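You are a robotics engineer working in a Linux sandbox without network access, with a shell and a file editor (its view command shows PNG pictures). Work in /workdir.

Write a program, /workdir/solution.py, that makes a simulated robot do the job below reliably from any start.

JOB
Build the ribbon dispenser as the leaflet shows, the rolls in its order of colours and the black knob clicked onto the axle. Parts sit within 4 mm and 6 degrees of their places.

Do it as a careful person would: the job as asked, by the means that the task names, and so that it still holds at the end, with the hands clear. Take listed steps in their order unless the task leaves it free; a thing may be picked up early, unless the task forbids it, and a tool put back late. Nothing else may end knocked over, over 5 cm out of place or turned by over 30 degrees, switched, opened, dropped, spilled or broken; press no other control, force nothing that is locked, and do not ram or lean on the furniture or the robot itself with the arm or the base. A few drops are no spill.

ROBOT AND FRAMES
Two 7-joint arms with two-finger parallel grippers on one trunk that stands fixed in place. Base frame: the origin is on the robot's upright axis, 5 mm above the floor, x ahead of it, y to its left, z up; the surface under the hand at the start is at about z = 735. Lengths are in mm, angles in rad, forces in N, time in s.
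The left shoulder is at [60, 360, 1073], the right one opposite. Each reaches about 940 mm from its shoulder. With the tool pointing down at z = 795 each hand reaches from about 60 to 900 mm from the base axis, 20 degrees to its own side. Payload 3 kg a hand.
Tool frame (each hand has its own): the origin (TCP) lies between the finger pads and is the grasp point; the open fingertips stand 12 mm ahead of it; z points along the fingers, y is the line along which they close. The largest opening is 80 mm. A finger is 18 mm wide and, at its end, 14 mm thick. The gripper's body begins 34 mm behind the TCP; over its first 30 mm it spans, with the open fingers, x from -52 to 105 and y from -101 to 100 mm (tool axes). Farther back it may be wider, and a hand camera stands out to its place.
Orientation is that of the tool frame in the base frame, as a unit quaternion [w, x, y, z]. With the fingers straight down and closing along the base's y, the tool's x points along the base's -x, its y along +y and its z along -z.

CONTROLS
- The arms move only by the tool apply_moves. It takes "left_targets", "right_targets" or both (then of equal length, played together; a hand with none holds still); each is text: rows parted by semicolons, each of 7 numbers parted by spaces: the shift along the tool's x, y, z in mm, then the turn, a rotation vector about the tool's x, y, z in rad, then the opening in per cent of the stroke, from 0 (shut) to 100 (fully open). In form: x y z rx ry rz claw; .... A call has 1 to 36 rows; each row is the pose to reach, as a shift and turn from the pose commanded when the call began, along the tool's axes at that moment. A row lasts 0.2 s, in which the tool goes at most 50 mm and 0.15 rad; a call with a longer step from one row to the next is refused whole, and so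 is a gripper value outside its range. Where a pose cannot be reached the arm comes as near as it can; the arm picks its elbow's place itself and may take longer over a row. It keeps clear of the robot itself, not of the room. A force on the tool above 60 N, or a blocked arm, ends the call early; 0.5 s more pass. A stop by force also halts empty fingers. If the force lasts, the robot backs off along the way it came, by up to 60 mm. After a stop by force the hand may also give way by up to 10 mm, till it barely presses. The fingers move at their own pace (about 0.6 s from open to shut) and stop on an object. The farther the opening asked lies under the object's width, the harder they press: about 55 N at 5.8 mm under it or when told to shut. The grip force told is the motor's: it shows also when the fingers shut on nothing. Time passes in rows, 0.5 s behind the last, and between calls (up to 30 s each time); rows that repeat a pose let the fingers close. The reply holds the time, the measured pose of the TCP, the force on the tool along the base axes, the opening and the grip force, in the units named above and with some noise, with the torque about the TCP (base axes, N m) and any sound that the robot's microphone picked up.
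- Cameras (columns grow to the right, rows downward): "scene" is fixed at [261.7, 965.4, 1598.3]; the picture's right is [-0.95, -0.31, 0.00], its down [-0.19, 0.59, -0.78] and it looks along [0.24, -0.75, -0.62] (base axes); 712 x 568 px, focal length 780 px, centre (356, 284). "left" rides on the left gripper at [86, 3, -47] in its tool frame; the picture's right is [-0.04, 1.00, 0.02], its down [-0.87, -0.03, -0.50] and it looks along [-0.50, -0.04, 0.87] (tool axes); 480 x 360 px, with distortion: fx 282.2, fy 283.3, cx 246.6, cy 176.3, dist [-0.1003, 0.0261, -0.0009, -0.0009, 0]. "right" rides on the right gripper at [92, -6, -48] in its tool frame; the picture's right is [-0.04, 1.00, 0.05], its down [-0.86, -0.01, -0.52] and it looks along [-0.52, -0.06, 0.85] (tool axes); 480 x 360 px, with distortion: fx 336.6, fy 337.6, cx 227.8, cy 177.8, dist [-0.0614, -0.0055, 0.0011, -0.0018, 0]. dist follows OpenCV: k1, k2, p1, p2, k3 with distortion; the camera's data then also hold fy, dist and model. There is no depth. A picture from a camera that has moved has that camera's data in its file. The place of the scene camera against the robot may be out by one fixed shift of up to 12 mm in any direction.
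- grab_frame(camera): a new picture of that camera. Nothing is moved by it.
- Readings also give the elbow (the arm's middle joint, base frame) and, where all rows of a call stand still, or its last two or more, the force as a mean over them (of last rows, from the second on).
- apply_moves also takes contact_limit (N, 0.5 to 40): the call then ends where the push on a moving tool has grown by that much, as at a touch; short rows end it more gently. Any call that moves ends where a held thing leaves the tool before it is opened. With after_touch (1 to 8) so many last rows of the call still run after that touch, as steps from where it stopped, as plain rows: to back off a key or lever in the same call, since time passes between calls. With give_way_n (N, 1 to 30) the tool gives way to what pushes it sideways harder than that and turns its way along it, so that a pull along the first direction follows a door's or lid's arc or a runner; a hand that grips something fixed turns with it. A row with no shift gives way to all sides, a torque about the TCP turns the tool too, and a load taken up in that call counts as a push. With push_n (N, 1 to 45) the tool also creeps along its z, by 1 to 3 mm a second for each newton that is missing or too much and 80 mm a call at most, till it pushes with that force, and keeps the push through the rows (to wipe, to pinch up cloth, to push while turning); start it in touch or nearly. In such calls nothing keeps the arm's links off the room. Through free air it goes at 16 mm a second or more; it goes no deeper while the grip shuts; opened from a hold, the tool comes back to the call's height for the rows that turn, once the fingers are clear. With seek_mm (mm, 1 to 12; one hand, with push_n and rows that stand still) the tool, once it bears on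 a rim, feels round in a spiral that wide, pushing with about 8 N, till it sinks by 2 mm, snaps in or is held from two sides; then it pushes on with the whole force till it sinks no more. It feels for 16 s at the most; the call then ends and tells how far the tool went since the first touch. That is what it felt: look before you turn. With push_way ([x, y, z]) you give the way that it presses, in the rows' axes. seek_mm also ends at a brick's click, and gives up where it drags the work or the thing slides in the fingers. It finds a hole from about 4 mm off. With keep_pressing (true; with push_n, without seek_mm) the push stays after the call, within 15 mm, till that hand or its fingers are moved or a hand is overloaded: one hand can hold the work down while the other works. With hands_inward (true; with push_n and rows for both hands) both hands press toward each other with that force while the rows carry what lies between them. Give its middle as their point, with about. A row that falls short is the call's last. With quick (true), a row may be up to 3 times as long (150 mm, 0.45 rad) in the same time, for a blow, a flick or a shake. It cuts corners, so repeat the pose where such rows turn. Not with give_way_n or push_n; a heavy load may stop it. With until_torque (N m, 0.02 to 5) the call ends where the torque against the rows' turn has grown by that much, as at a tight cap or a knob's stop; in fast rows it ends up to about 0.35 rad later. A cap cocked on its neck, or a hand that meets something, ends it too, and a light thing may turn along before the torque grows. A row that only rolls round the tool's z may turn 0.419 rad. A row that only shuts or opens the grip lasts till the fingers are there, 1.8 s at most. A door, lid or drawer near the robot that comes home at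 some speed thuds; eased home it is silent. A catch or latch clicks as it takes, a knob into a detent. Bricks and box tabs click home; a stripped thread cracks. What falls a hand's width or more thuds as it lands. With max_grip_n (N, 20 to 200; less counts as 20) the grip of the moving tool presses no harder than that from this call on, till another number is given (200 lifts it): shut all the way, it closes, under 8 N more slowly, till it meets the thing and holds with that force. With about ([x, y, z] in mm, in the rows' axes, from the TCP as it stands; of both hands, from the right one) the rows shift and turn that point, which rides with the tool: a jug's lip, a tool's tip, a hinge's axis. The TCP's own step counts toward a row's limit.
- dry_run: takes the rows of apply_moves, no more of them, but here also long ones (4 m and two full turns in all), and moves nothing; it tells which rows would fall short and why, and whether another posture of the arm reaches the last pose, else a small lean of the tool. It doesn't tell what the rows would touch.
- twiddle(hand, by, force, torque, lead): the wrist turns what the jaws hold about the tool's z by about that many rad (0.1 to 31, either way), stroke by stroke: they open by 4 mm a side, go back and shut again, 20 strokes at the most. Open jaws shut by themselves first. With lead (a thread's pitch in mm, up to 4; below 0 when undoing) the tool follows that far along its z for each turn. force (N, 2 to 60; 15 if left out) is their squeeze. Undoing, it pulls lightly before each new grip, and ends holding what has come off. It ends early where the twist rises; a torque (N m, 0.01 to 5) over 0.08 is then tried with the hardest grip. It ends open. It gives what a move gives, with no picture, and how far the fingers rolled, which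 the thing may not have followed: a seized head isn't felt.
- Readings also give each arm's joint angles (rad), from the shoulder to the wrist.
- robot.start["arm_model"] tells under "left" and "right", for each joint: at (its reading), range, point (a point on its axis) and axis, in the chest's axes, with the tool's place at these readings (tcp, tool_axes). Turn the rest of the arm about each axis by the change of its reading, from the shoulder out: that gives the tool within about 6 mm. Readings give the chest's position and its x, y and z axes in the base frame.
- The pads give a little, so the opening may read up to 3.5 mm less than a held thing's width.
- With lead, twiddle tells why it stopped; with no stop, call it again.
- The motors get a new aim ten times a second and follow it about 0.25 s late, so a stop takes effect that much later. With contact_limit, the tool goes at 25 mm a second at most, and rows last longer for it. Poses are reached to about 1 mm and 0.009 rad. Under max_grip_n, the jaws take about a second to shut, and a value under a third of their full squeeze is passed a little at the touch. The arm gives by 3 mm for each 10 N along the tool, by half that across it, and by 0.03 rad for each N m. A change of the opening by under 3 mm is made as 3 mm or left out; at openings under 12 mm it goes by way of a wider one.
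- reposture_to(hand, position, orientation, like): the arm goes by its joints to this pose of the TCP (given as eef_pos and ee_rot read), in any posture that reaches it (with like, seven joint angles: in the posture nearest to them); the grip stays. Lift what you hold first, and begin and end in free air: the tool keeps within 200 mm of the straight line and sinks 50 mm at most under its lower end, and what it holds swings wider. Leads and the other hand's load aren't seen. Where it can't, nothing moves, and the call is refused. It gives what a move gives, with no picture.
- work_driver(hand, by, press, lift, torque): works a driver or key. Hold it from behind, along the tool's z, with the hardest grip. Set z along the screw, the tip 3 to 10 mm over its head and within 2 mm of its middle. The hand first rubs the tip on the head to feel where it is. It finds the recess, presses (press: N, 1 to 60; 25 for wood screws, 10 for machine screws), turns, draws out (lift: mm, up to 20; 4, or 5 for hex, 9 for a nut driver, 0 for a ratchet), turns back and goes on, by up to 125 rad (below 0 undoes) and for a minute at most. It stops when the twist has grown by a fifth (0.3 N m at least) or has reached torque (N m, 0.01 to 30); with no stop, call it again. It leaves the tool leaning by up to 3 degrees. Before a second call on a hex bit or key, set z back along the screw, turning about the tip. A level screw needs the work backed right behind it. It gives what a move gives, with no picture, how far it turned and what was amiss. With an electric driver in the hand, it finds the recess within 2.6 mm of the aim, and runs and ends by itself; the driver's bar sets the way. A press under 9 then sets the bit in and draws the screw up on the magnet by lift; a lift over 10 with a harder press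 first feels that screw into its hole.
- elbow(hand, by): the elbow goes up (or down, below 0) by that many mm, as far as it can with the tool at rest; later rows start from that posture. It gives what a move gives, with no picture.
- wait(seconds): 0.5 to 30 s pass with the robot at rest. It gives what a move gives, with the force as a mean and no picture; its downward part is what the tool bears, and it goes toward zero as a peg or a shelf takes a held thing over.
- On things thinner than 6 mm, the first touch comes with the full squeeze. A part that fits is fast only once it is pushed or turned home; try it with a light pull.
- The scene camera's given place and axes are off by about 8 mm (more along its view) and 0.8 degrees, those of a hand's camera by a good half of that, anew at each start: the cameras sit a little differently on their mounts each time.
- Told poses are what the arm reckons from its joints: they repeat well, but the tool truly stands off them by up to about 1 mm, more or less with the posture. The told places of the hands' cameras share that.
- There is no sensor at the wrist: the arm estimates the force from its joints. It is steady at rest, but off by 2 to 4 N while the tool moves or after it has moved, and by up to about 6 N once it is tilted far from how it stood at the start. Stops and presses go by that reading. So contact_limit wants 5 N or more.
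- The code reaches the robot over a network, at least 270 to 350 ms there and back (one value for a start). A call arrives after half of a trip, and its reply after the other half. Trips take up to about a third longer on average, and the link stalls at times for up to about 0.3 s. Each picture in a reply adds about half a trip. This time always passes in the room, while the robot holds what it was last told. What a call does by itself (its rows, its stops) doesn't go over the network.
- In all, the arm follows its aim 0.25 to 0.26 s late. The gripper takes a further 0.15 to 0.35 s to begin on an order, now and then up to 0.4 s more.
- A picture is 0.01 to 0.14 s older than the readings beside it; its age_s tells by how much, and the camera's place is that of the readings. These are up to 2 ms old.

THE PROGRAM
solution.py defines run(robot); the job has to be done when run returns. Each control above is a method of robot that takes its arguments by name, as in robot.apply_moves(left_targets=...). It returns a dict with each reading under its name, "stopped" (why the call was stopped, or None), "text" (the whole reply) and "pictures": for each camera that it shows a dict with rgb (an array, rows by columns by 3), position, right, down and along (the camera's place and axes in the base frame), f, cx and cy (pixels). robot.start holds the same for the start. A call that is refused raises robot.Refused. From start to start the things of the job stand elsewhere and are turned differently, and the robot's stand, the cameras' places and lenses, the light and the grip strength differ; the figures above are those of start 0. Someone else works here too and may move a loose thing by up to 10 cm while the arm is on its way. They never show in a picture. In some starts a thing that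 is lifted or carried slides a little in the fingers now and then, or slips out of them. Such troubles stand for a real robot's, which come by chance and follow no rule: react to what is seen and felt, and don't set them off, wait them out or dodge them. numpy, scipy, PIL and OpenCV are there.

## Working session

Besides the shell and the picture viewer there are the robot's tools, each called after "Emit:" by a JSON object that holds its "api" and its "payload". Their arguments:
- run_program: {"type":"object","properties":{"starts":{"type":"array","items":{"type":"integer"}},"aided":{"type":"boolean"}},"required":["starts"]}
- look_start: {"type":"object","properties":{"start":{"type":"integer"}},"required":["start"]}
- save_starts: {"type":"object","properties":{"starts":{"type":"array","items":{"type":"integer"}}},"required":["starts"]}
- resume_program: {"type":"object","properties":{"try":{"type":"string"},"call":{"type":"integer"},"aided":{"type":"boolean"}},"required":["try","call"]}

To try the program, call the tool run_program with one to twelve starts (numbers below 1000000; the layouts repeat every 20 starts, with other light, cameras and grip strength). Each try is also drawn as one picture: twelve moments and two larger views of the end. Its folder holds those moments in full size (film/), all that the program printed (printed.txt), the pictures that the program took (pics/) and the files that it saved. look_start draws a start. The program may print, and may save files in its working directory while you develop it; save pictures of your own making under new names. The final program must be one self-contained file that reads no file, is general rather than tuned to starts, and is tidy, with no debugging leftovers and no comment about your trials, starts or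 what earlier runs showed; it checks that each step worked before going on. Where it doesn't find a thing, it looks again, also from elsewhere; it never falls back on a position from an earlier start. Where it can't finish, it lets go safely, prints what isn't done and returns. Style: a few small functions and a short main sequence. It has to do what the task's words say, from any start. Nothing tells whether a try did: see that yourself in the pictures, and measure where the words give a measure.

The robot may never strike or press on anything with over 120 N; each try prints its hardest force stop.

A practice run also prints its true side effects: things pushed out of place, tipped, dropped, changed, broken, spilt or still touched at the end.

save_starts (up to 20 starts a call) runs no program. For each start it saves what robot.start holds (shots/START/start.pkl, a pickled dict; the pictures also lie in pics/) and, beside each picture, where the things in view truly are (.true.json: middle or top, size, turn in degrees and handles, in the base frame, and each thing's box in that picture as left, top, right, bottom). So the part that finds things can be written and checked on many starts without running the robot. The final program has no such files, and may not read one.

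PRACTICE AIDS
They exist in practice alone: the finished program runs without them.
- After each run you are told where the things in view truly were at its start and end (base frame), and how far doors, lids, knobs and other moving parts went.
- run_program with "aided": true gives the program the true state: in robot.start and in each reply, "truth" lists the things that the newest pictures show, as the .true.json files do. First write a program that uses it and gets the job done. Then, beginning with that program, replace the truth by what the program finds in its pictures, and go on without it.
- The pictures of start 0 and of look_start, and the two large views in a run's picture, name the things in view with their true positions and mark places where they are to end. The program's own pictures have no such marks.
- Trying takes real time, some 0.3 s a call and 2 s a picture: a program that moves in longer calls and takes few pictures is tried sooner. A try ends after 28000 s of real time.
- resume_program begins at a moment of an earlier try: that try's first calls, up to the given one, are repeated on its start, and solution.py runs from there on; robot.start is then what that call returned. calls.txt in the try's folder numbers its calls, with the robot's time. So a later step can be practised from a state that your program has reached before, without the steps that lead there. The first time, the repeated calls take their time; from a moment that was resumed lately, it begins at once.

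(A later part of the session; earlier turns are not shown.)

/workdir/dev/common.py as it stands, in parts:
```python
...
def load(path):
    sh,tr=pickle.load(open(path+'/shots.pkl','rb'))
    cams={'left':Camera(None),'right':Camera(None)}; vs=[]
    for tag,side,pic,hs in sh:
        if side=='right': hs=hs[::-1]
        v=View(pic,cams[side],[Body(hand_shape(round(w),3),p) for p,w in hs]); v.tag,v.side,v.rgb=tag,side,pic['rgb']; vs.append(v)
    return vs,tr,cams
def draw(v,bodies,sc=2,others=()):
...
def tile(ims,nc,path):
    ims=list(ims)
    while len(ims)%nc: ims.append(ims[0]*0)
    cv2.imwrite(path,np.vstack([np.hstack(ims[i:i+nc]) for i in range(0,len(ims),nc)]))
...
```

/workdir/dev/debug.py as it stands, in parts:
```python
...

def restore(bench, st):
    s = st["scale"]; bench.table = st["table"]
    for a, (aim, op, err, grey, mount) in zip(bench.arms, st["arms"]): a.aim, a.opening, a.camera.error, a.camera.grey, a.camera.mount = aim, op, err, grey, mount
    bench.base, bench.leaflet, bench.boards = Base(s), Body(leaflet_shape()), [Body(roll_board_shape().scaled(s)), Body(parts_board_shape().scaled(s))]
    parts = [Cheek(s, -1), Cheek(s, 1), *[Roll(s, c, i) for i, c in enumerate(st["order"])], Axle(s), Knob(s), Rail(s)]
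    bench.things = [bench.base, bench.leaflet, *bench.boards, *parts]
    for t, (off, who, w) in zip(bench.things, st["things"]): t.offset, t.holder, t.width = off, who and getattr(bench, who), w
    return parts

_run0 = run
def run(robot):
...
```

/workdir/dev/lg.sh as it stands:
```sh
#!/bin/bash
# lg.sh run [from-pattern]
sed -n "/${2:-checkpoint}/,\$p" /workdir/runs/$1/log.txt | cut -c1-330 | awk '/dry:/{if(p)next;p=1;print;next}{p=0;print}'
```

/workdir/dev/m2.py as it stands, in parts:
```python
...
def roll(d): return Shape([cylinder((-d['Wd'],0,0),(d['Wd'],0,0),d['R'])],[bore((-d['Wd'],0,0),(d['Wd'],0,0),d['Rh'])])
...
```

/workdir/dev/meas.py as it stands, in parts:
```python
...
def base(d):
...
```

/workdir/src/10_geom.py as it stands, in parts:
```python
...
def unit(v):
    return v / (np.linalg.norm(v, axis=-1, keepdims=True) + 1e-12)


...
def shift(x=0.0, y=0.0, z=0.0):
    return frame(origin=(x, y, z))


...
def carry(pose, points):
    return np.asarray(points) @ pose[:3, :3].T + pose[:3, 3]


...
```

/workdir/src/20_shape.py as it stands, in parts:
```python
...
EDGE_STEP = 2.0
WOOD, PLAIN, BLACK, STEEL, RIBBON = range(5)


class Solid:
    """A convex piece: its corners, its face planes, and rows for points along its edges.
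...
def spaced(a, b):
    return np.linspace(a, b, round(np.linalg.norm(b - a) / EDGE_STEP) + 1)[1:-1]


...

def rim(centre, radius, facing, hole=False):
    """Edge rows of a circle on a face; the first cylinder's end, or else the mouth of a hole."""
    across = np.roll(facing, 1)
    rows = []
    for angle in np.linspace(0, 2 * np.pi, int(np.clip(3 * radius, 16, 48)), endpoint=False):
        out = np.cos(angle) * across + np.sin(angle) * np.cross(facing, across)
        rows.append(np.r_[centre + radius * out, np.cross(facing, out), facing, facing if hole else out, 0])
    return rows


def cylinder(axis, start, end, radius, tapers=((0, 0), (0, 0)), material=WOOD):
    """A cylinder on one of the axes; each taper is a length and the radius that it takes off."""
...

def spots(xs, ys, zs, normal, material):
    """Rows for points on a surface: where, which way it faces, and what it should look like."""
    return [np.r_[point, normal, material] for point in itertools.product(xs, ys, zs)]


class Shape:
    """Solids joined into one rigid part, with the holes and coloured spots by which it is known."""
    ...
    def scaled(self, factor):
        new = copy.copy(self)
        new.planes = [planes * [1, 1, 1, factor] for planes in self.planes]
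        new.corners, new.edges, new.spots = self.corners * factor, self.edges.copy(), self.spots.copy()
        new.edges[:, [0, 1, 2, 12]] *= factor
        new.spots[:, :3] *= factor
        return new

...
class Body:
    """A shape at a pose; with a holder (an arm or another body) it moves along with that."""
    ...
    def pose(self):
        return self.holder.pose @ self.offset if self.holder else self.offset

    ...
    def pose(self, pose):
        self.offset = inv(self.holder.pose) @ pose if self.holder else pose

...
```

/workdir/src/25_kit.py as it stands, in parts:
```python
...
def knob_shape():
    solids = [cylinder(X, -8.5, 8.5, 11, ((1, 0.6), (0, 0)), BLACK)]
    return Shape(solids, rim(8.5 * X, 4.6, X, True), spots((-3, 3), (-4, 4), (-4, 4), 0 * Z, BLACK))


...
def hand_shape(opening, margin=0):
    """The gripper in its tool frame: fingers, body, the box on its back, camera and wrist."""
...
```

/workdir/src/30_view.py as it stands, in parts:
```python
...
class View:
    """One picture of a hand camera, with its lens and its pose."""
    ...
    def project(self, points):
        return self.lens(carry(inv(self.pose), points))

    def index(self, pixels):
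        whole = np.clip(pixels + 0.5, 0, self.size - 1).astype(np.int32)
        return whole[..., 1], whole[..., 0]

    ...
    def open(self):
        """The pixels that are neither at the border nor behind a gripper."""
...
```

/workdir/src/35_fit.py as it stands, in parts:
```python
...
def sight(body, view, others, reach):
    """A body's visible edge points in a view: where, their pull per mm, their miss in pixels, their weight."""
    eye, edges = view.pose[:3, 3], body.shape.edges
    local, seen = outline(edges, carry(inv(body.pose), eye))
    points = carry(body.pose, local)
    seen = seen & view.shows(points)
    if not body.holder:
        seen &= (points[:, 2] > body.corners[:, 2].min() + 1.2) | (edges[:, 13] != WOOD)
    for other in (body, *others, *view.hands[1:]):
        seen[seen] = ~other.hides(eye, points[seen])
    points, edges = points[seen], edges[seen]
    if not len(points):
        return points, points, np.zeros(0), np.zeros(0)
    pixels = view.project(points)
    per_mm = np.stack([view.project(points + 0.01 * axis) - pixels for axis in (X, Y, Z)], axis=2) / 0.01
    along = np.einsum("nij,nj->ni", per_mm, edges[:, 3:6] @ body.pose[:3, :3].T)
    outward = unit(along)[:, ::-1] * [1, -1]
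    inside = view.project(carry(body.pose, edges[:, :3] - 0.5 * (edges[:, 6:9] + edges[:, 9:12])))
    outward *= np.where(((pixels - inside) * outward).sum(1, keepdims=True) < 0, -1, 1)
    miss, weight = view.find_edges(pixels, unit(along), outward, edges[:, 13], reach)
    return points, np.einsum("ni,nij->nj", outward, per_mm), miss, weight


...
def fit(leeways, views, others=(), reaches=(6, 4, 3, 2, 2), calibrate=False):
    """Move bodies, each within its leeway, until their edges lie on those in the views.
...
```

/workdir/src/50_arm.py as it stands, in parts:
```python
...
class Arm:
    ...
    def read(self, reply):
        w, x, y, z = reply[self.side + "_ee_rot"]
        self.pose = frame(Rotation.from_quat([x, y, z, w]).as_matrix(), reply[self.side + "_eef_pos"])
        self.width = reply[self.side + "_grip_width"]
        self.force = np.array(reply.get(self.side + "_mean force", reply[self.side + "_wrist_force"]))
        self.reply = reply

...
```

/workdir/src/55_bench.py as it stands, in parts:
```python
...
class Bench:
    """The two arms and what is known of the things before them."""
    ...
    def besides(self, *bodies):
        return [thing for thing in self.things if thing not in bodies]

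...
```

View /workdir/runs/012_start11/f092_find_right_cheek.jpg

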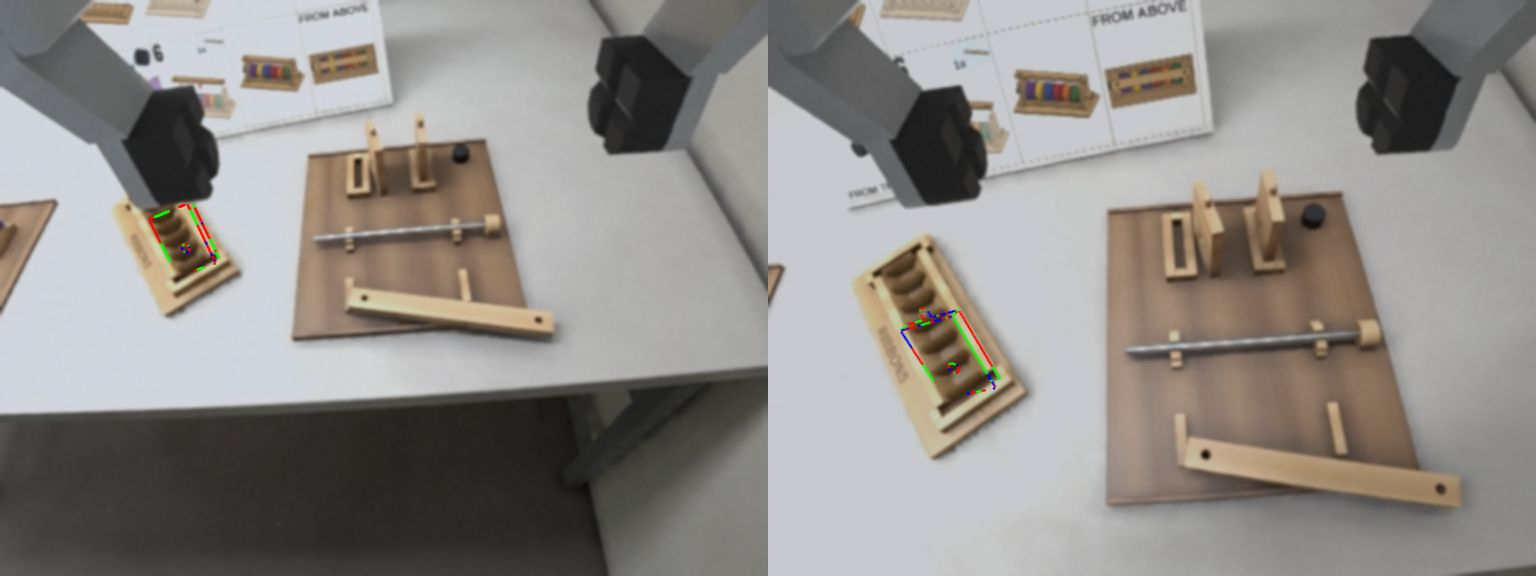

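View /workdir/runs/012_start14/f338_find_axle.jpg

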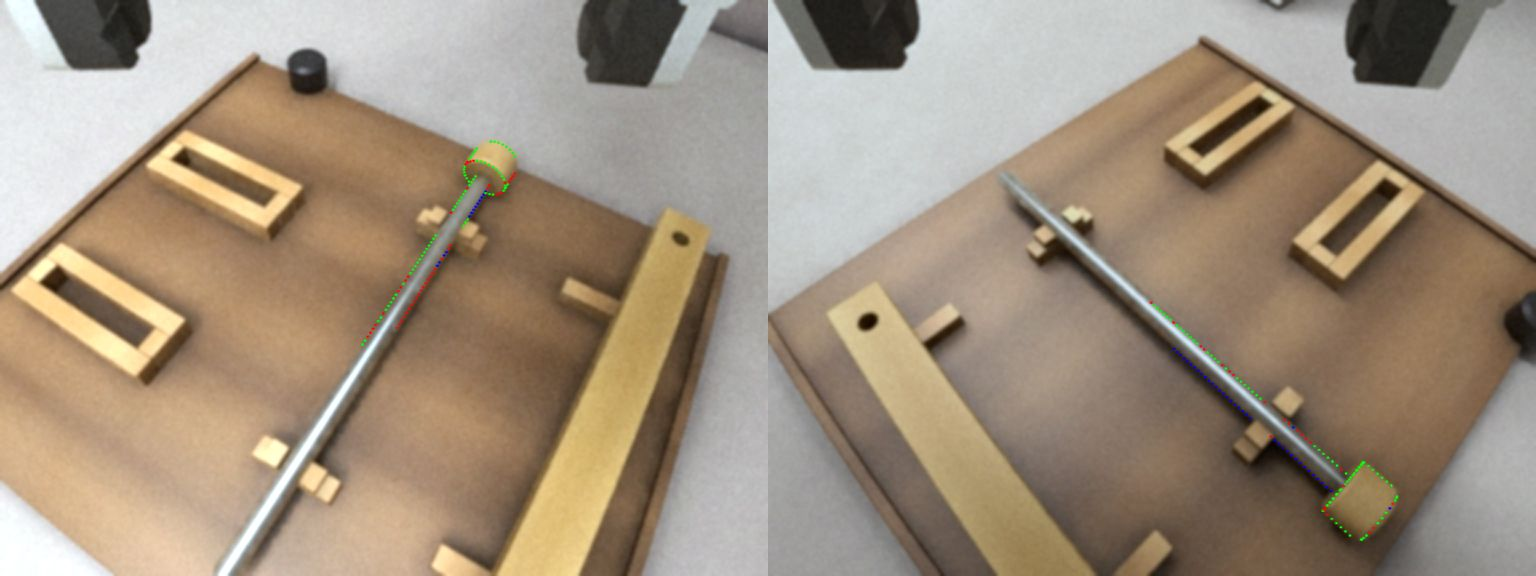

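```bash
cd /workdir && cat dev/t5.py dev/t7.py dev/par.sh; python3 - <<'E'
import cv2,numpy as np
im=cv2.imread('/workdir/runs/012_start14/f338_find_axle.jpg')
import glob,json
fs=sorted(glob.glob('/workdir/runs/012_start14/pics/*right.png'))
print(fs[-22:])
E
```

```text
exec(open('/workdir/dev/common.py').read())
I=np.eye(4)
def scatter(shape,rests,centre,radius,heights,n):
    r=np.random.default_rng(1); P=np.array(rests)[r.integers(len(rests),size=n)]
    P[:,:3,:3]=Rotation.from_euler('z',r.uniform(0,360,n),degrees=True).as_matrix()@P[:,:3,:3]
    P[:,:2,3]=centre[:2]+r.uniform(-1,1,(n,2))*radius
    P[:,2,3]=centre[2]+r.choice(heights,n)-(P[:,2,:3]@shape.corners.T).min(1)
    return P
for s in sys.argv[1:]:
    vs,tr,sc,bp=loadc(s); z=bp[2,3]
    sv=[v for v in vs if v.tag=='survey']
    things=[Body(base_shape().scaled(sc),bp)]; out=f'{s}: '
    def rep(b,name,t0,off=0):
        global out
        e=min((b.pose[:3,3]+off*Z-t['centre'] for t in tr if t['name']==name),key=np.linalg.norm)
        out+=f"{name.split()[-1]} {np.linalg.norm(e):.1f} {b.support:.2f} {b.score:.2f} {time.time()-t0:.0f}s{'  !!!!!!' if np.linalg.norm(e)>3 else ''}| "; things.append(b)
    for sh,y,use,off in ((roll_board_shape(),300,(0,1,2,4),13),(parts_board_shape(),-300,(5,6,7,9),10)):
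        t0=time.time(); b=Body(sh.scaled(sc)); locate(b,scatter(b.shape,[I],np.array([680,y,z]),(220,300),[0],30000),[sv[i] for i in use],LEVEL*[1,1,.05,1,1,1]); rep(b,'parts board',t0,off)
    L=[sv[i] for i in (0,1,2,4)]; R=[sv[i] for i in (5,6,7,9)]
    for name,sh,rests,use,board,off in [('ribbon roll',roll_shape(k),[I],L,1,0) for k in range(6)]+[('wooden cheek',cheek_shape(),[I],R,2,5.5)]*2+[('black end knob',knob_shape(),[turn(Y,90)],R,2,0),('wooden rail',rail_shape(),[I],R,2,0),('steel axle',axle_shape(),[I],R,2,0)]:
        t0=time.time(); b=Body(sh.scaled(sc)); locate(b,scatter(b.shape,rests,things[board].pose[:3,3],220,[0,6,6,12],30000),use,LOOSE,things,z-1); rep(b,name,t0,off)
    print(out); pickle.dump([b.pose for b in things],open(RUN(s)+'/things.pkl','wb'))
exec(open('/workdir/dev/common.py').read())
class R: start=pickle.load(open('/workdir/shots/0/start.pkl','rb'))
def world(s):
    sc=pickle.load(open(RUN(s)+'/cal.pkl','rb'))[0]; ps=pickle.load(open(RUN(s)+'/things.pkl','rb'))
    b=Bench(R); b.things=[Base(sc),Body(roll_board_shape().scaled(sc)),Body(parts_board_shape().scaled(sc))]+[Roll(sc,k,k) for k in range(6)]+[Cheek(sc,-1),Cheek(sc,1),Knob(sc),Rail(sc),Axle(sc),Body(leaflet_shape())]
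    tr=pickle.load(open(RUN(s)+'/shots.pkl','rb'))[1]
    for t,p in zip(b.things,ps+[pickle.load(open(RUN(s)+'/leaf.pkl','rb'))]):
        t.pose=p
        if isinstance(t,(Roll,Knob,Cheek)):
            u=min((u for u in tr if t.name.split()[-1] in u['name']),key=lambda u:np.linalg.norm(p[:3,3]-u['centre'])); tr.remove(u)
            t.pose=shift(*u['centre'])@shift(z=-5.5*sc*isinstance(t,Cheek))@turn(Z,heading(p[:3,0]) if isinstance(t,Roll) else u['yaw'])@t.rests[0]
        if isinstance(t,Part): t.settle()
    b.base,b.boards,b.leaflet=b.things[0],b.things[1:3],b.things[-1]; b.table=ps[0][2,3]
    for k in b.boards: k.pose[2,3]=b.table
    return b
def desc(a,T):
    yaw=heading(T[:3,1])-90; l=turn(Z,-yaw)@T
    return f"{a.side[0]}(y{yaw:.0f} l{np.degrees(np.arctan2(l[2,0],-l[0,0])):.0f} d{a.wrist(T)[0]:.0f} r{a.wrist(T)[2]:.0f})"
if __name__=='__main__':
  for s in sys.argv[1:]:
    b=world(s); t0=time.time(); site=building_site(b); out=f"{s}: site {site[:2,3]} {heading(site[:3,0]):.0f} {time.time()-t0:.0f}s"
    T=b.things
    for p in [T[0],T[9],T[10],*T[3:9],T[13],T[11],T[12]]:
        short=16 if p is T[13] else 2 if p is T[11] else 0
        path=[site] if p is T[0] else [site@shift(*(-p.way_in*k))@p.seat for k in np.linspace(p.lead,short,8)]
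        arms=[b.right] if p is T[13] else [b.left] if p is T[11] else b.arms
        o=f"\n   {p.name}"; t0=time.time(); n=0
        try:
          for n in range(4):
            a,tool,end,w,lie=plan(b,p,path,arms); o+=f" w{w} {desc(a,tool)}>{desc(a,end)}"
            if lie is None: break
            p.pose=lie; o+=f"@{lie[:2,3]}{lie[2,0]:.0f}"
        except Trouble as e: o+=' !!!!!!'; n=9
        if n: out+=o+f" {time.time()-t0:.0f}s"
        p.pose=site@p.seat
    print(out,flush=True)
#!/bin/bash
# par.sh script paths... : run in two halves
s=$1; shift; a=("$@"); n=$(( (${#a[@]}+1)/2 ))
python3 $s "${a[@]:0:n}" > /workdir/dev/o1.txt 2>&1 & python3 $s "${a[@]:n}" > /workdir/dev/o2.txt 2>&1; wait; cat /workdir/dev/o1.txt /workdir/dev/o2.txt
['/workdir/runs/012_start14/pics/373_right.png', '/workdir/runs/012_start14/pics/378_right.png', '/workdir/runs/012_start14/pics/381_right.png', '/workdir/runs/012_start14/pics/384_right.png', '/workdir/runs/012_start14/pics/387_right.png', '/workdir/runs/012_start14/pics/390_right.png', '/workdir/runs/012_start14/pics/393_right.png', '/workdir/runs/012_start14/pics/397_right.png', '/workdir/runs/012_start14/pics/412_right.png', '/workdir/runs/012_start14/pics/414_right.png', '/workdir/runs/012_start14/pics/416_right.png', '/workdir/runs/012_start14/pics/418_right.png', '/workdir/runs/012_start14/pics/420_right.png', '/workdir/runs/012_start14/pics/425_right.png', '/workdir/runs/012_start14/pics/428_right.png', '/workdir/runs/012_start14/pics/443_right.png', '/workdir/runs/012_start14/pics/445_right.png', '/workdir/runs/012_start14/pics/447_right.png', '/workdir/runs/012_start14/pics/450_right.png', '/workdir/runs/012_start14/pics/452_right.png', '/workdir/runs/012_start14/pics/456_right.png', '/workdir/runs/012_start14/pics/459_right.png']
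```

```bash
cd /workdir && cat > dev/rv.py <<'E'
exec(open('/workdir/dev/common.py').read())
import json
class R0: start=pickle.load(open('/workdir/shots/0/start.pkl','rb'))
_d=open('/workdir/dev/debug.py').read(); exec(_d[_d.index('def restore'):_d.index('_run0 = run')]); exec(_d[_d.index('def desc'):_d.index('def log')])
def log(*a): print(*map(fmt,a))
class Run:
    def __init__(s,name,call=None):
        s.dir=f'/workdir/runs/{name}'; s.ck,s.shots=pickle.load(open(s.dir+'/ck.pkl','rb'))[:2]
        s.files=[f for f in sorted(glob.glob(s.dir+'/pics/*.png'),key=lambda f:int(f.split('/')[-1].split('_')[0])) if '/000_' not in f]
        s.at(call or min(s.ck))
    def at(s,call):
        s.b=Bench(R0); s.parts=restore(s.b,s.ck[max([k for k in s.ck if k<=call] or [min(s.ck)])]); return s.b
    def views(s,a,b=None):
        out=[]
        for (c,side,hs,*_),f in zip(s.shots,s.files):
            if a<=c<=(b or a):
                assert side in f
                pic=json.load(open(f[:-4]+'.json')); pic['rgb']=cv2.imread(f)[...,::-1]
                v=View(pic,getattr(s.b,side).camera,[Body(hand_shape(round(w),3),p) for p,w in (hs[::-1] if side=='right' else hs)]); v.rgb,v.call,v.side,v.hs=pic['rgb'],c,side,hs; out.append(v)
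        return out
def crop(v,bodies,others,half=30,sc=6,at=None):
    im=draw(v,bodies,sc,others)[::-1,::-1]; raw=draw(v,[],sc)[::-1,::-1]
    c=(v.project(bodies[0].pose[:3,3] if at is None else at)*sc).astype(int); h=half*sc
    cut=lambda m: cv2.getRectSubPix(np.ascontiguousarray(m),(2*h,2*h),(float(c[0]),float(c[1])))[::-1,::-1]
    g=lambda m: np.uint8(255*(m/255.)**0.6)
    return g(cut(im))
E
cat runs/012_start14/pics/373_right.json | head -c 600; cat > /tmp/a.py <<'E'
exec(open('/workdir/dev/rv.py').read())
ims=[]
for n,a,b in (('012_start14',81,91),('012_start11',82,92),('012_start0',78,88)):
    r=Run(n); vs=r.views(a,b); k=r.parts[9]; print(len(vs),k.pose[2,3]-r.b.table)
    ims+=[crop(v,[k],r.b.things,20,7) for v in vs[-3:]]
tile(ims,5,'/tmp/a.jpg')
E
python3 /tmp/a.py
```

```text
{"position": [761.0, -622.6, 897.6], "right": [-0.9996, -0.0091, -0.0282], "down": [-0.026, 0.7236, 0.6896], "along": [0.0141, 0.6901, -0.7236], "f": 332.0, "cx": 228.8, "cy": 187.4, "fy": 332.6, "dist": [-0.0734, -0.0079, 0.0007, 0.0003, 0], "model": "radial", "age_s": 0.03}3 10.981885502534055
3 10.973218931849146
3 11.828768723205826
```

View /tmp/a.jpg

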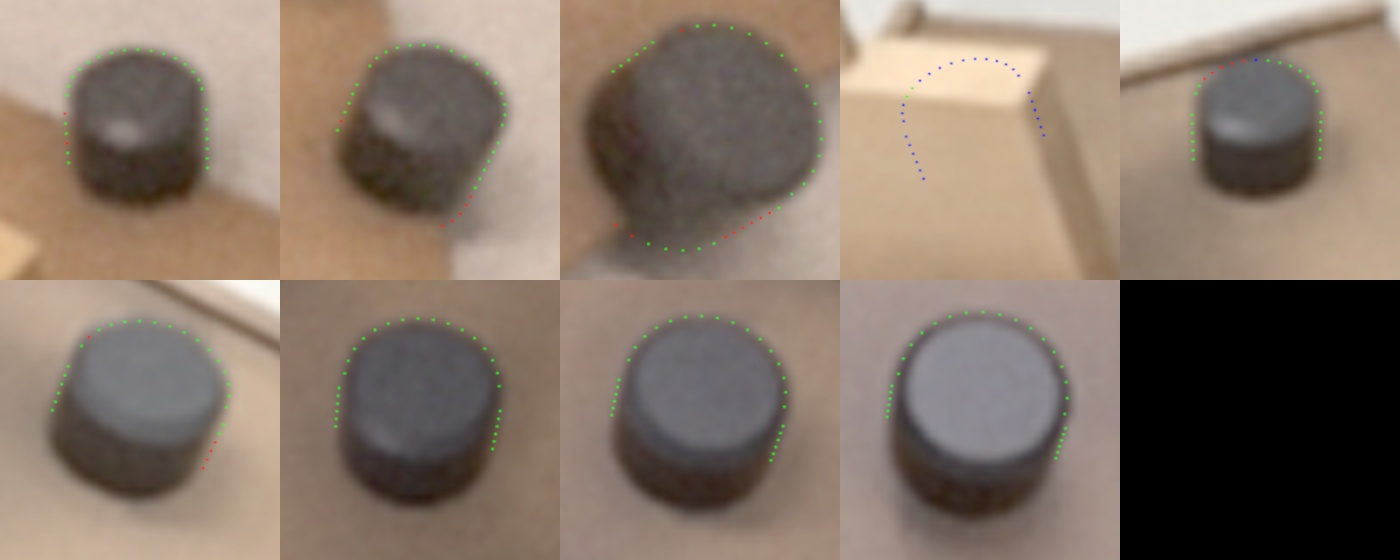

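```bash
cd /workdir && python3 - <<'E'
import json
for s in (0,11,14):
  t=json.load(open(f'shots/{s}/pics/000_scene.true.json'))
  t=t if isinstance(t,list) else t.get('things',t)
  print([(u['name'],u['size']) for u in t if 'knob' in u['name'] or 'axle' in u['name']])
E
sed -i 's/        seen\[seen\] = ~other.hides(eye, points\[seen\])/        seen[seen] = ~other.hides(eye, points[seen] + 2.5 * unit(eye - points[seen]) * (other is not body))/' src/35_fit.py
cat > /tmp/a.py <<'E'
exec(open('/workdir/dev/rv.py').read())
D=[]
for n,a,b in (('012_start14',81,91),('012_start11',82,92),('012_start0',78,88)):
    r=Run(n); vs=r.views(a,b); D.append((r,vs[-2:] if n=='012_start11' else vs))
for R,ln,less in itertools.product((10.5,11),(2,3,4),(1,2,3)):
    o=''
    for r,vs in D:
        k=r.parts[9]; s=k.lead/22
        b=Body(Shape([cylinder(X,-8.5,8.5,R,((ln,less),(0,0)),BLACK)]).scaled(s),shift(z=2.6)@k.pose)
        e=np.array([np.r_[row,BLACK] for row in rim((-8.5+ln)*X,R,-X)]); e[:,:3]*=s; e[:,6:9]=unit(-X*less+e[:,9:12]*ln)
        top=np.abs(b.shape.edges[:,0]+8.5*s)<.01; b.shape.edges[top,9:12]=unit(-X*less+b.shape.edges[top,9:12]*ln)
        b.shape.edges=np.vstack([b.shape.edges,e])
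        oth=r.b.besides(k); fit({b:np.array([5,5,5,1e-4,1e-4,1e-4])},vs,oth,(3,2,2,2))
        m=np.concatenate([sight(b,v,oth,2)[2] for v in vs])
        o+=f" | z {b.pose[2,3]-r.b.table-13.9*s:.1f} sup {b.support:.2f} med {np.median(m):.2f} mad {np.mean(np.minimum(np.abs(m),1)):.2f}"
    print(R,ln,less,o)
E
python3 /tmp/a.py
```

```text
[('steel axle', [20.0, 20.0, 195.0]), ('black end knob', [20.0, 20.0, 16.0])]
[('steel axle', [21.0, 21.0, 203.0]), ('black end knob', [21.0, 21.0, 16.0])]
[('steel axle', [22.0, 22.0, 210.0]), ('black end knob', [22.0, 22.0, 17.0])]
10.5 2 1  | z 0.0 sup 0.85 med -0.21 mad 0.39 | z 1.3 sup 0.79 med -0.07 mad 0.35 | z 0.8 sup 0.96 med 0.23 mad 0.29
10.5 2 2  | z -0.1 sup 0.94 med -0.17 mad 0.32 | z 0.9 sup 0.87 med -0.19 mad 0.31 | z 0.9 sup 0.96 med 0.23 mad 0.28
10.5 2 3  | z -0.2 sup 0.94 med -0.17 mad 0.31 | z 0.8 sup 0.87 med -0.19 mad 0.31 | z 0.9 sup 0.96 med 0.23 mad 0.28
10.5 3 1  | z 0.1 sup 0.84 med -0.19 mad 0.42 | z 1.3 sup 0.78 med -0.06 mad 0.35 | z 0.8 sup 0.96 med 0.26 mad 0.32
10.5 3 2  | z 0.5 sup 0.93 med -0.03 mad 0.31 | z 1.2 sup 0.87 med -0.06 mad 0.25 | z 1.7 sup 0.95 med 0.24 mad 0.35
10.5 3 3  | z 0.7 sup 0.92 med -0.01 mad 0.25 | z 1.3 sup 0.90 med -0.01 mad 0.20 | z 1.7 sup 0.95 med 0.24 mad 0.35
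10.5 4 1  | z 0.0 sup 0.82 med -0.21 mad 0.42 | z 1.4 sup 0.77 med -0.06 mad 0.37 | z 0.7 sup 0.95 med 0.28 mad 0.35
10.5 4 2  | z 0.5 sup 0.93 med -0.04 mad 0.34 | z 1.2 sup 0.87 med -0.06 mad 0.26 | z 2.2 sup 0.88 med 0.29 mad 0.44
10.5 4 3  | z 1.0 sup 0.91 med 0.02 mad 0.34 | z 1.7 sup 0.89 med 0.06 mad 0.23 | z 2.7 sup 0.87 med 0.27 mad 0.42
11 2 1  | z -2.2 sup 0.87 med -0.18 mad 0.42 | z 1.1 sup 0.71 med -0.39 mad 0.51 | z -0.1 sup 0.96 med -0.29 mad 0.33
11 2 2  | z -1.6 sup 0.86 med -0.28 mad 0.46 | z 0.9 sup 0.70 med -0.48 mad 0.54 | z -0.2 sup 0.97 med -0.29 mad 0.31
11 2 3  | z -1.5 sup 0.87 med -0.28 mad 0.45 | z 0.7 sup 0.70 med -0.51 mad 0.56 | z -0.2 sup 0.97 med -0.29 mad 0.31
11 3 1  | z -2.2 sup 0.88 med -0.18 mad 0.43 | z 1.2 sup 0.73 med -0.37 mad 0.50 | z 0.3 sup 0.93 med -0.27 mad 0.31
11 3 2  | z -0.6 sup 0.88 med -0.53 mad 0.56 | z 0.7 sup 0.80 med -0.31 mad 0.50 | z 0.6 sup 0.96 med -0.18 mad 0.22
11 3 3  | z -0.5 sup 0.91 med -0.38 mad 0.48 | z 0.2 sup 0.85 med -0.35 mad 0.46 | z 0.6 sup 0.96 med -0.18 mad 0.23
11 4 1  | z -2.1 sup 0.87 med -0.21 mad 0.43 | z 1.2 sup 0.71 med -0.34 mad 0.51 | z 0.5 sup 0.91 med -0.30 mad 0.32
11 4 2  | z -0.1 sup 0.84 med -0.44 mad 0.53 | z 1.1 sup 0.80 med -0.29 mad 0.48 | z 1.2 sup 0.96 med -0.10 mad 0.24
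11 4 3  | z 0.3 sup 0.90 med -0.25 mad 0.43 | z 0.8 sup 0.87 med -0.25 mad 0.41 | z 1.4 sup 0.96 med -0.08 mad 0.22
```

```bash
cd /workdir && python3 - <<'E'
import re
p='src/20_shape.py'; s=open(p).read()
a=s.index('def rim('); b=s.index('def spots(')
s=s[:a]+'''def rim(centre, radius, facing, faces=(END, SIDE)):
    """Edge rows of a circle; the normals of its two faces are given along the axis and outward."""
    across = np.roll(facing, 1)
    rows = []
    for angle in np.linspace(0, 2 * np.pi, int(np.clip(3 * radius, 16, 48)), endpoint=False):
        out = np.cos(angle) * across + np.sin(angle) * np.cross(facing, across)
        normals = unit(np.array(faces) @ [facing, out])
        rows.append(np.r_[centre + radius * out, np.cross(facing, out), normals.ravel(), 0])
    return rows


def cylinder(axis, start, end, radius, tapers=((0, 0), (0, 0)), material=WOOD):
    """A cylinder on one of the axes; each taper is a length and the radius that it takes off."""
    corners, edges, full = [], [], []
    for at, way, (length, less) in zip((start, end), (-1, 1), tapers):
        full.append(axis * (at - way * length))
        slope = (less, length) if less and material != WOOD else SIDE
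        shoulder = rim(full[-1], radius, axis * way, (slope, SIDE))
        edges += rim(axis * at, radius - less, axis * way, (END, slope)) + shoulder * (slope != SIDE)
        corners += shoulder
    sides = [np.r_[point, axis, axis, -axis, side * radius] for side in (-1, 1) for point in spaced(*full)]
    return Solid([row[:3] for row in corners + edges], edges + sides, material)


def bore(centre, axis, half_length, radius):
    return [row for way in (-1, 1) for row in rim(centre + way * half_length * axis, radius, way * axis, (END, END))]


'''+s[b:]
s=s.replace("WOOD, PLAIN, BLACK, STEEL, RIBBON = range(5)\n","WOOD, PLAIN, BLACK, STEEL, RIBBON = range(5)\nEND, SIDE = (1, 0), (0, 1)\n")
open(p,'w').write(s)
p='src/25_kit.py'; s=open(p).read()
s=s.replace("cylinder(X, -8.5, 8.5, 11, ((1, 0.6), (0, 0)), BLACK)","cylinder(X, -8.5, 8.5, 10.8, ((2.7, 2.7), (0, 0)), BLACK)").replace("rim(8.5 * X, 4.6, X, True)","rim(8.5 * X, 4.6, X, (END, END))")
open(p,'w').write(s)
E
cat > /tmp/a.py <<'E'
exec(open('/workdir/dev/rv.py').read())
import matplotlib; matplotlib.use('Agg'); import matplotlib.pyplot as plt
fig,ax=plt.subplots(3,4,figsize=(14,8))
for i,(n,a,b,dz) in enumerate((('012_start14',81,91,1.3),('012_start11',82,92,1.0),('012_start0',78,88,1))):
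    r=Run(n); vs=r.views(a,b)+r.views(0,24)[6:7]; k=r.parts[8]; s=k.lead/206
    for j,v in enumerate(vs):
        P=carry(shift(z=dz)@k.pose,np.linspace(-45,45,40)[:,None]*X); ac=unit(np.cross(k.pose[:3,0],v.pose[:3,3]-P)); ac*=np.sign(ac[20,2])
        t=np.linspace(-9,9,73); G=P[:,None]+t[:,None]*ac[:,None]*s
        pr=cv2.remap(v.contrast,np.float32(v.project(G)),None,cv2.INTER_CUBIC).mean(0)
        ax[i,j].plot(t,pr[:,:2]); ax[i,j].axvline(4,c='k'); ax[i,j].axvline(-4,c='k')
plt.tight_layout(); plt.savefig('/tmp/a.png',dpi=70)
E
python3 /tmp/a.py
```

```text
Traceback (most recent call last):
  File "/tmp/a.py", line 2, in <module>
    import matplotlib; matplotlib.use('Agg'); import matplotlib.pyplot as plt
    ^^^^^^^^^^^^^^^^^
ModuleNotFoundError: No module named 'matplotlib'
```

View /tmp/a.png

```text
The path /tmp/a.png does not exist. Please provide a valid path.
```

```bash
cd /workdir && cat > /tmp/a.py <<'E'
exec(open('/workdir/dev/rv.py').read())
ims=[]
for i,(n,a,b,dz) in enumerate((('012_start14',81,91,1.3),('012_start11',82,92,1.0),('012_start0',78,88,1))):
    r=Run(n); vs=r.views(a,b)+r.views(0,24)[6:7]; k=r.parts[8]; s=k.lead/206
    for j,v in enumerate(vs):
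        P=carry(shift(z=dz)@k.pose,np.linspace(-45,45,40)[:,None]*X); ac=unit(np.cross(k.pose[:3,0],v.pose[:3,3]-P)); ac*=np.sign(ac[20,2])
        t=np.linspace(-9,9,73); G=P[:,None]+t[:,None]*ac[:,None]*s
        pr=cv2.remap(v.contrast,np.float32(v.project(G)),None,cv2.INTER_CUBIC).mean(0)
        im=np.full((200,288,3),255,np.uint8)
        for e in (-4,4): cv2.line(im,(144+16*e,0),(144+16*e,200),(0,0,0))
        for c,col in ((0,(255,0,0)),(1,(0,0,255))): cv2.polylines(im,[np.int32(np.c_[144+16*t,185-pr[:,c]*(120,300)[c]])],False,col)
        ims.append(im)
tile(ims,4,'/tmp/a.png')
E
python3 /tmp/a.py
```

```text
(no output)
```

View /tmp/a.png

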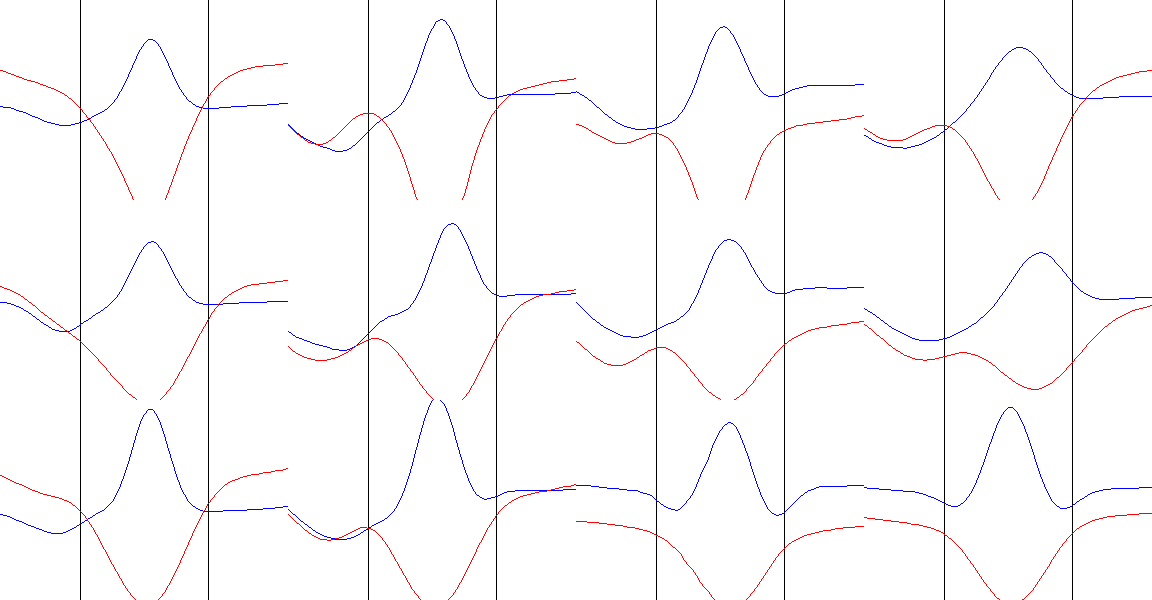

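```bash
cd /workdir && dev/lg.sh 012_start0 "plan axle" | head -16 | cut -c1-200; ls runs/012_start0/*axle*; cat > /tmp/a.py <<'E'
import cv2,glob
fs=sorted(glob.glob('/workdir/runs/012_start0/pics/*.png'),key=lambda f:int(f.split('/')[-1].split('_')[0]))
print(fs[-8:])
E
python3 /tmp/a.py
```

```text
[401 611s] plan axle w20 r(533,-426,755 y74 l0 d405 r37)>r(589,-134,773 y-269 l-0 d496 r23)
[406 619s]    truth (axle [ 0.2  0.5 -0.3])
[406 619s] pick axle 0.75 (0.68 0.14)
[409 626s] width 18.80 20
[417 641s]    move: {} left hand out of reach, approached as far as the arm can: row 7 (row 7: joint 1 at its end (1 is at the shoulder); short by 17.0 mm and 0.105 rad)
[421 643s]    dry: left hand would fall short: row 3, 4, 5, 6, 7 (row 3: joint 1 at its end (1 is at the shoulder); short by 5.0 mm and 0.576 rad; no clear posture reaches the last pose from here; it 
[442 658s]    truth (base [-0.1  0.8  0.5]) (axle [-0.2  1.3  0.7])
[442 658s] sight axle 0.87 0.64 [-0.6  0.   0.1  0.1  0.2  0.1] [ 0.8 -0.   0.5 -0.   0.   0.2]
[444 662s] in [159.9   0.   -0.2   0.2  -0.1   0.1] [ 0.7 -0.9 -0.8]
[445 662s]    truth (base [-0.3  0.6  0.7])
[445 662s] base 0.84 [ 0.2 -0.2  0.2  0.  -0.  -0. ]
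[446 667s] in [99.2  0.6 -0.   0.1 -0.1  0.1] [-1.1 -1.5 -0.3]
[447 667s]    truth (base [-0.2  0.6  0.8])
[447 667s] base 0.86 [ 0.   0.1  0.1  0.   0.  -0. ]
[448 670s]    move: {'contact_limit': 8} right hand out of reach, approached as far as the arm can: row 1 (row 1: the arm would meet the other arm; short by 21.0 mm and 0.0 rad)
[448 670s] in [78.1  0.4 -0.5  0.  -0.   0.1] [ 1.  -0.3  1. ]
runs/012_start0/f088_find_axle.jpg
runs/012_start0/f406_axle.jpg
runs/012_start0/f442_axle.jpg
['/workdir/runs/012_start0/pics/442_left.png', '/workdir/runs/012_start0/pics/448_right.png', '/workdir/runs/012_start0/pics/457_right.png', '/workdir/runs/012_start0/pics/463_left.png', '/workdir/runs/012_start0/pics/485_left.png', '/workdir/runs/012_start0/pics/489_left.png', '/workdir/runs/012_start0/pics/491_left.png', '/workdir/runs/012_start0/pics/493_left.png']
```

View /workdir/runs/012_start0/f442_axle.jpg

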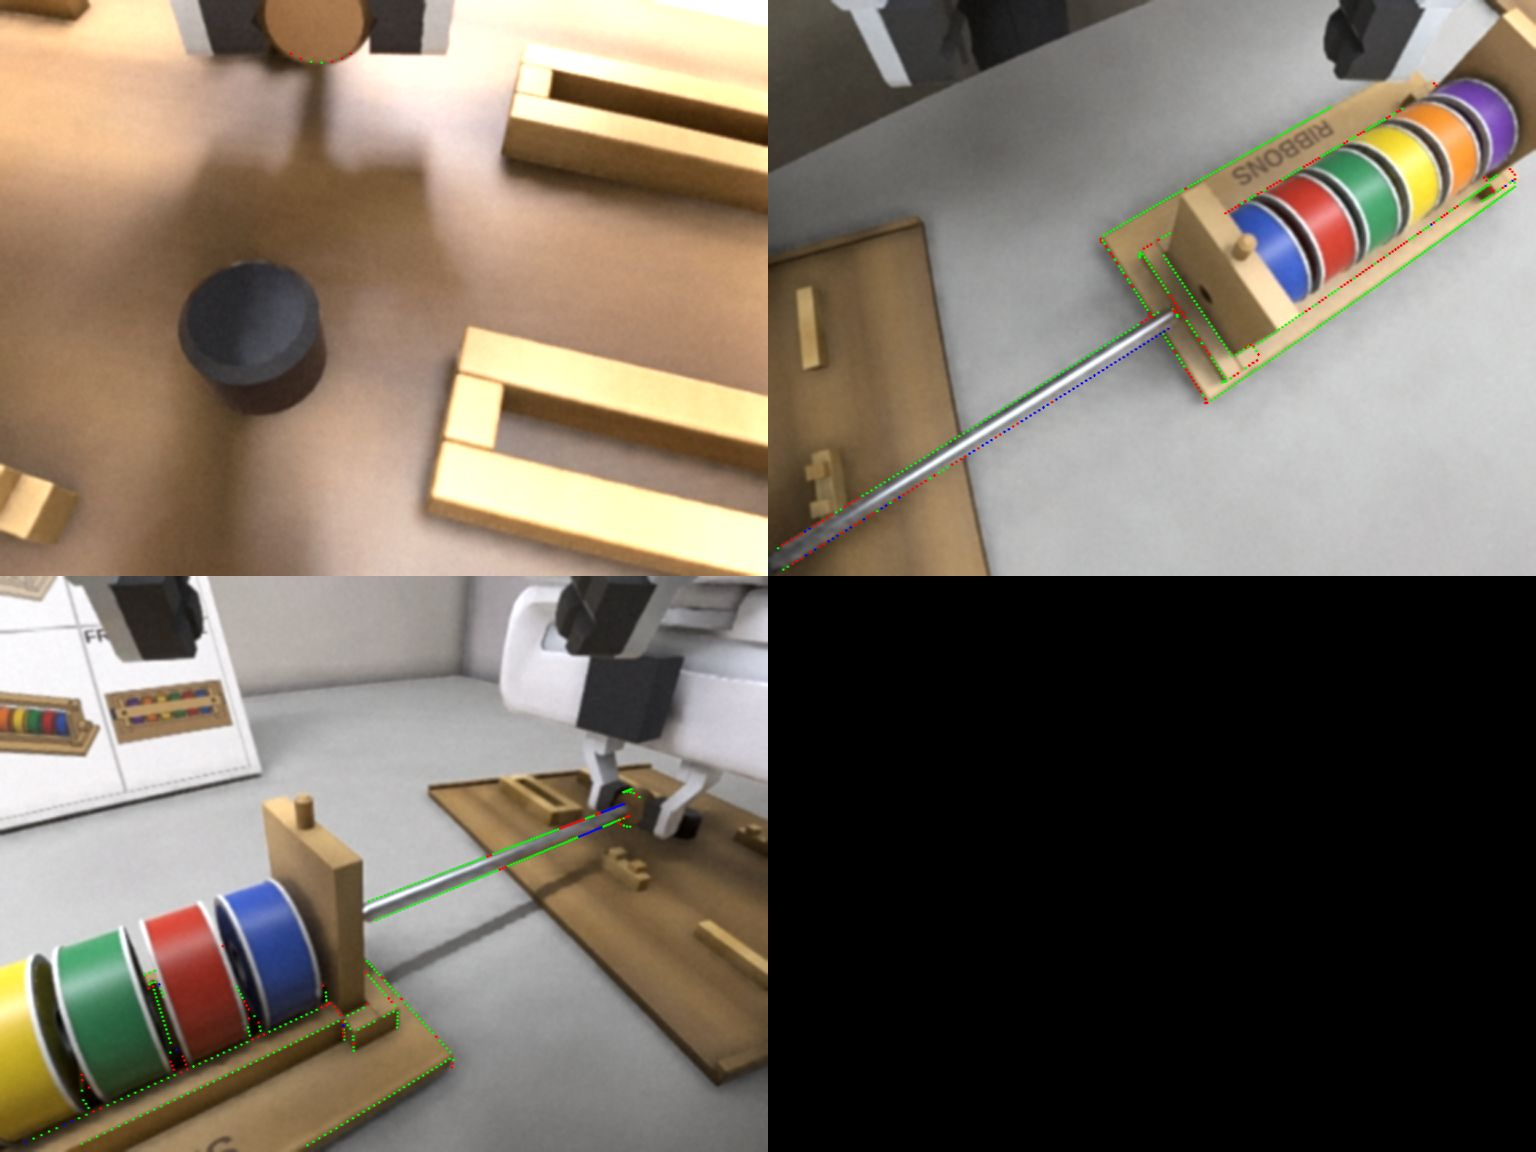

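```bash
cd /workdir && cat > /tmp/a.py <<'E'
exec(open('/workdir/dev/rv.py').read())
r=Run('012_start0',401); k=r.parts[8]; s=k.lead/206
k.pose=r.b.base.pose@shift(k.lead+3)@k.seat
ims=[]
for f in ('463','485'):
    pic=json.load(open(r.dir+f'/pics/{f}_left.json')); pic['rgb']=cv2.imread(r.dir+f'/pics/{f}_left.png')[...,::-1]
    v=View(pic,r.b.left.camera,[])
    for a,b in ((-85,-65),(-60,-45),(10,30)):
        P=carry(k.pose,np.linspace(a,b,30)[:,None]*X); ac=unit(np.cross(k.pose[:3,0],v.pose[:3,3]-P)); ac*=np.sign(ac[20,2])
        t=np.linspace(-9,9,73); G=P[:,None]+t[:,None]*ac[:,None]*s
        pr=cv2.remap(v.contrast,np.float32(v.project(G)),None,cv2.INTER_CUBIC).mean(0)
        im=np.full((200,288,3),255,np.uint8)
        for e in range(-4,5): cv2.line(im,(144+16*e,0),(144+16*e,200),(200,200,200))
        for c,col in ((0,(255,0,0)),(1,(0,0,255))): cv2.polylines(im,[np.int32(np.c_[144+16*t,185-pr[:,c]*(120,300)[c]])],False,col)
        ims.append(im)
tile(ims,3,'/tmp/a.png')
E
python3 /tmp/a.py
```

```text
(no output)
```

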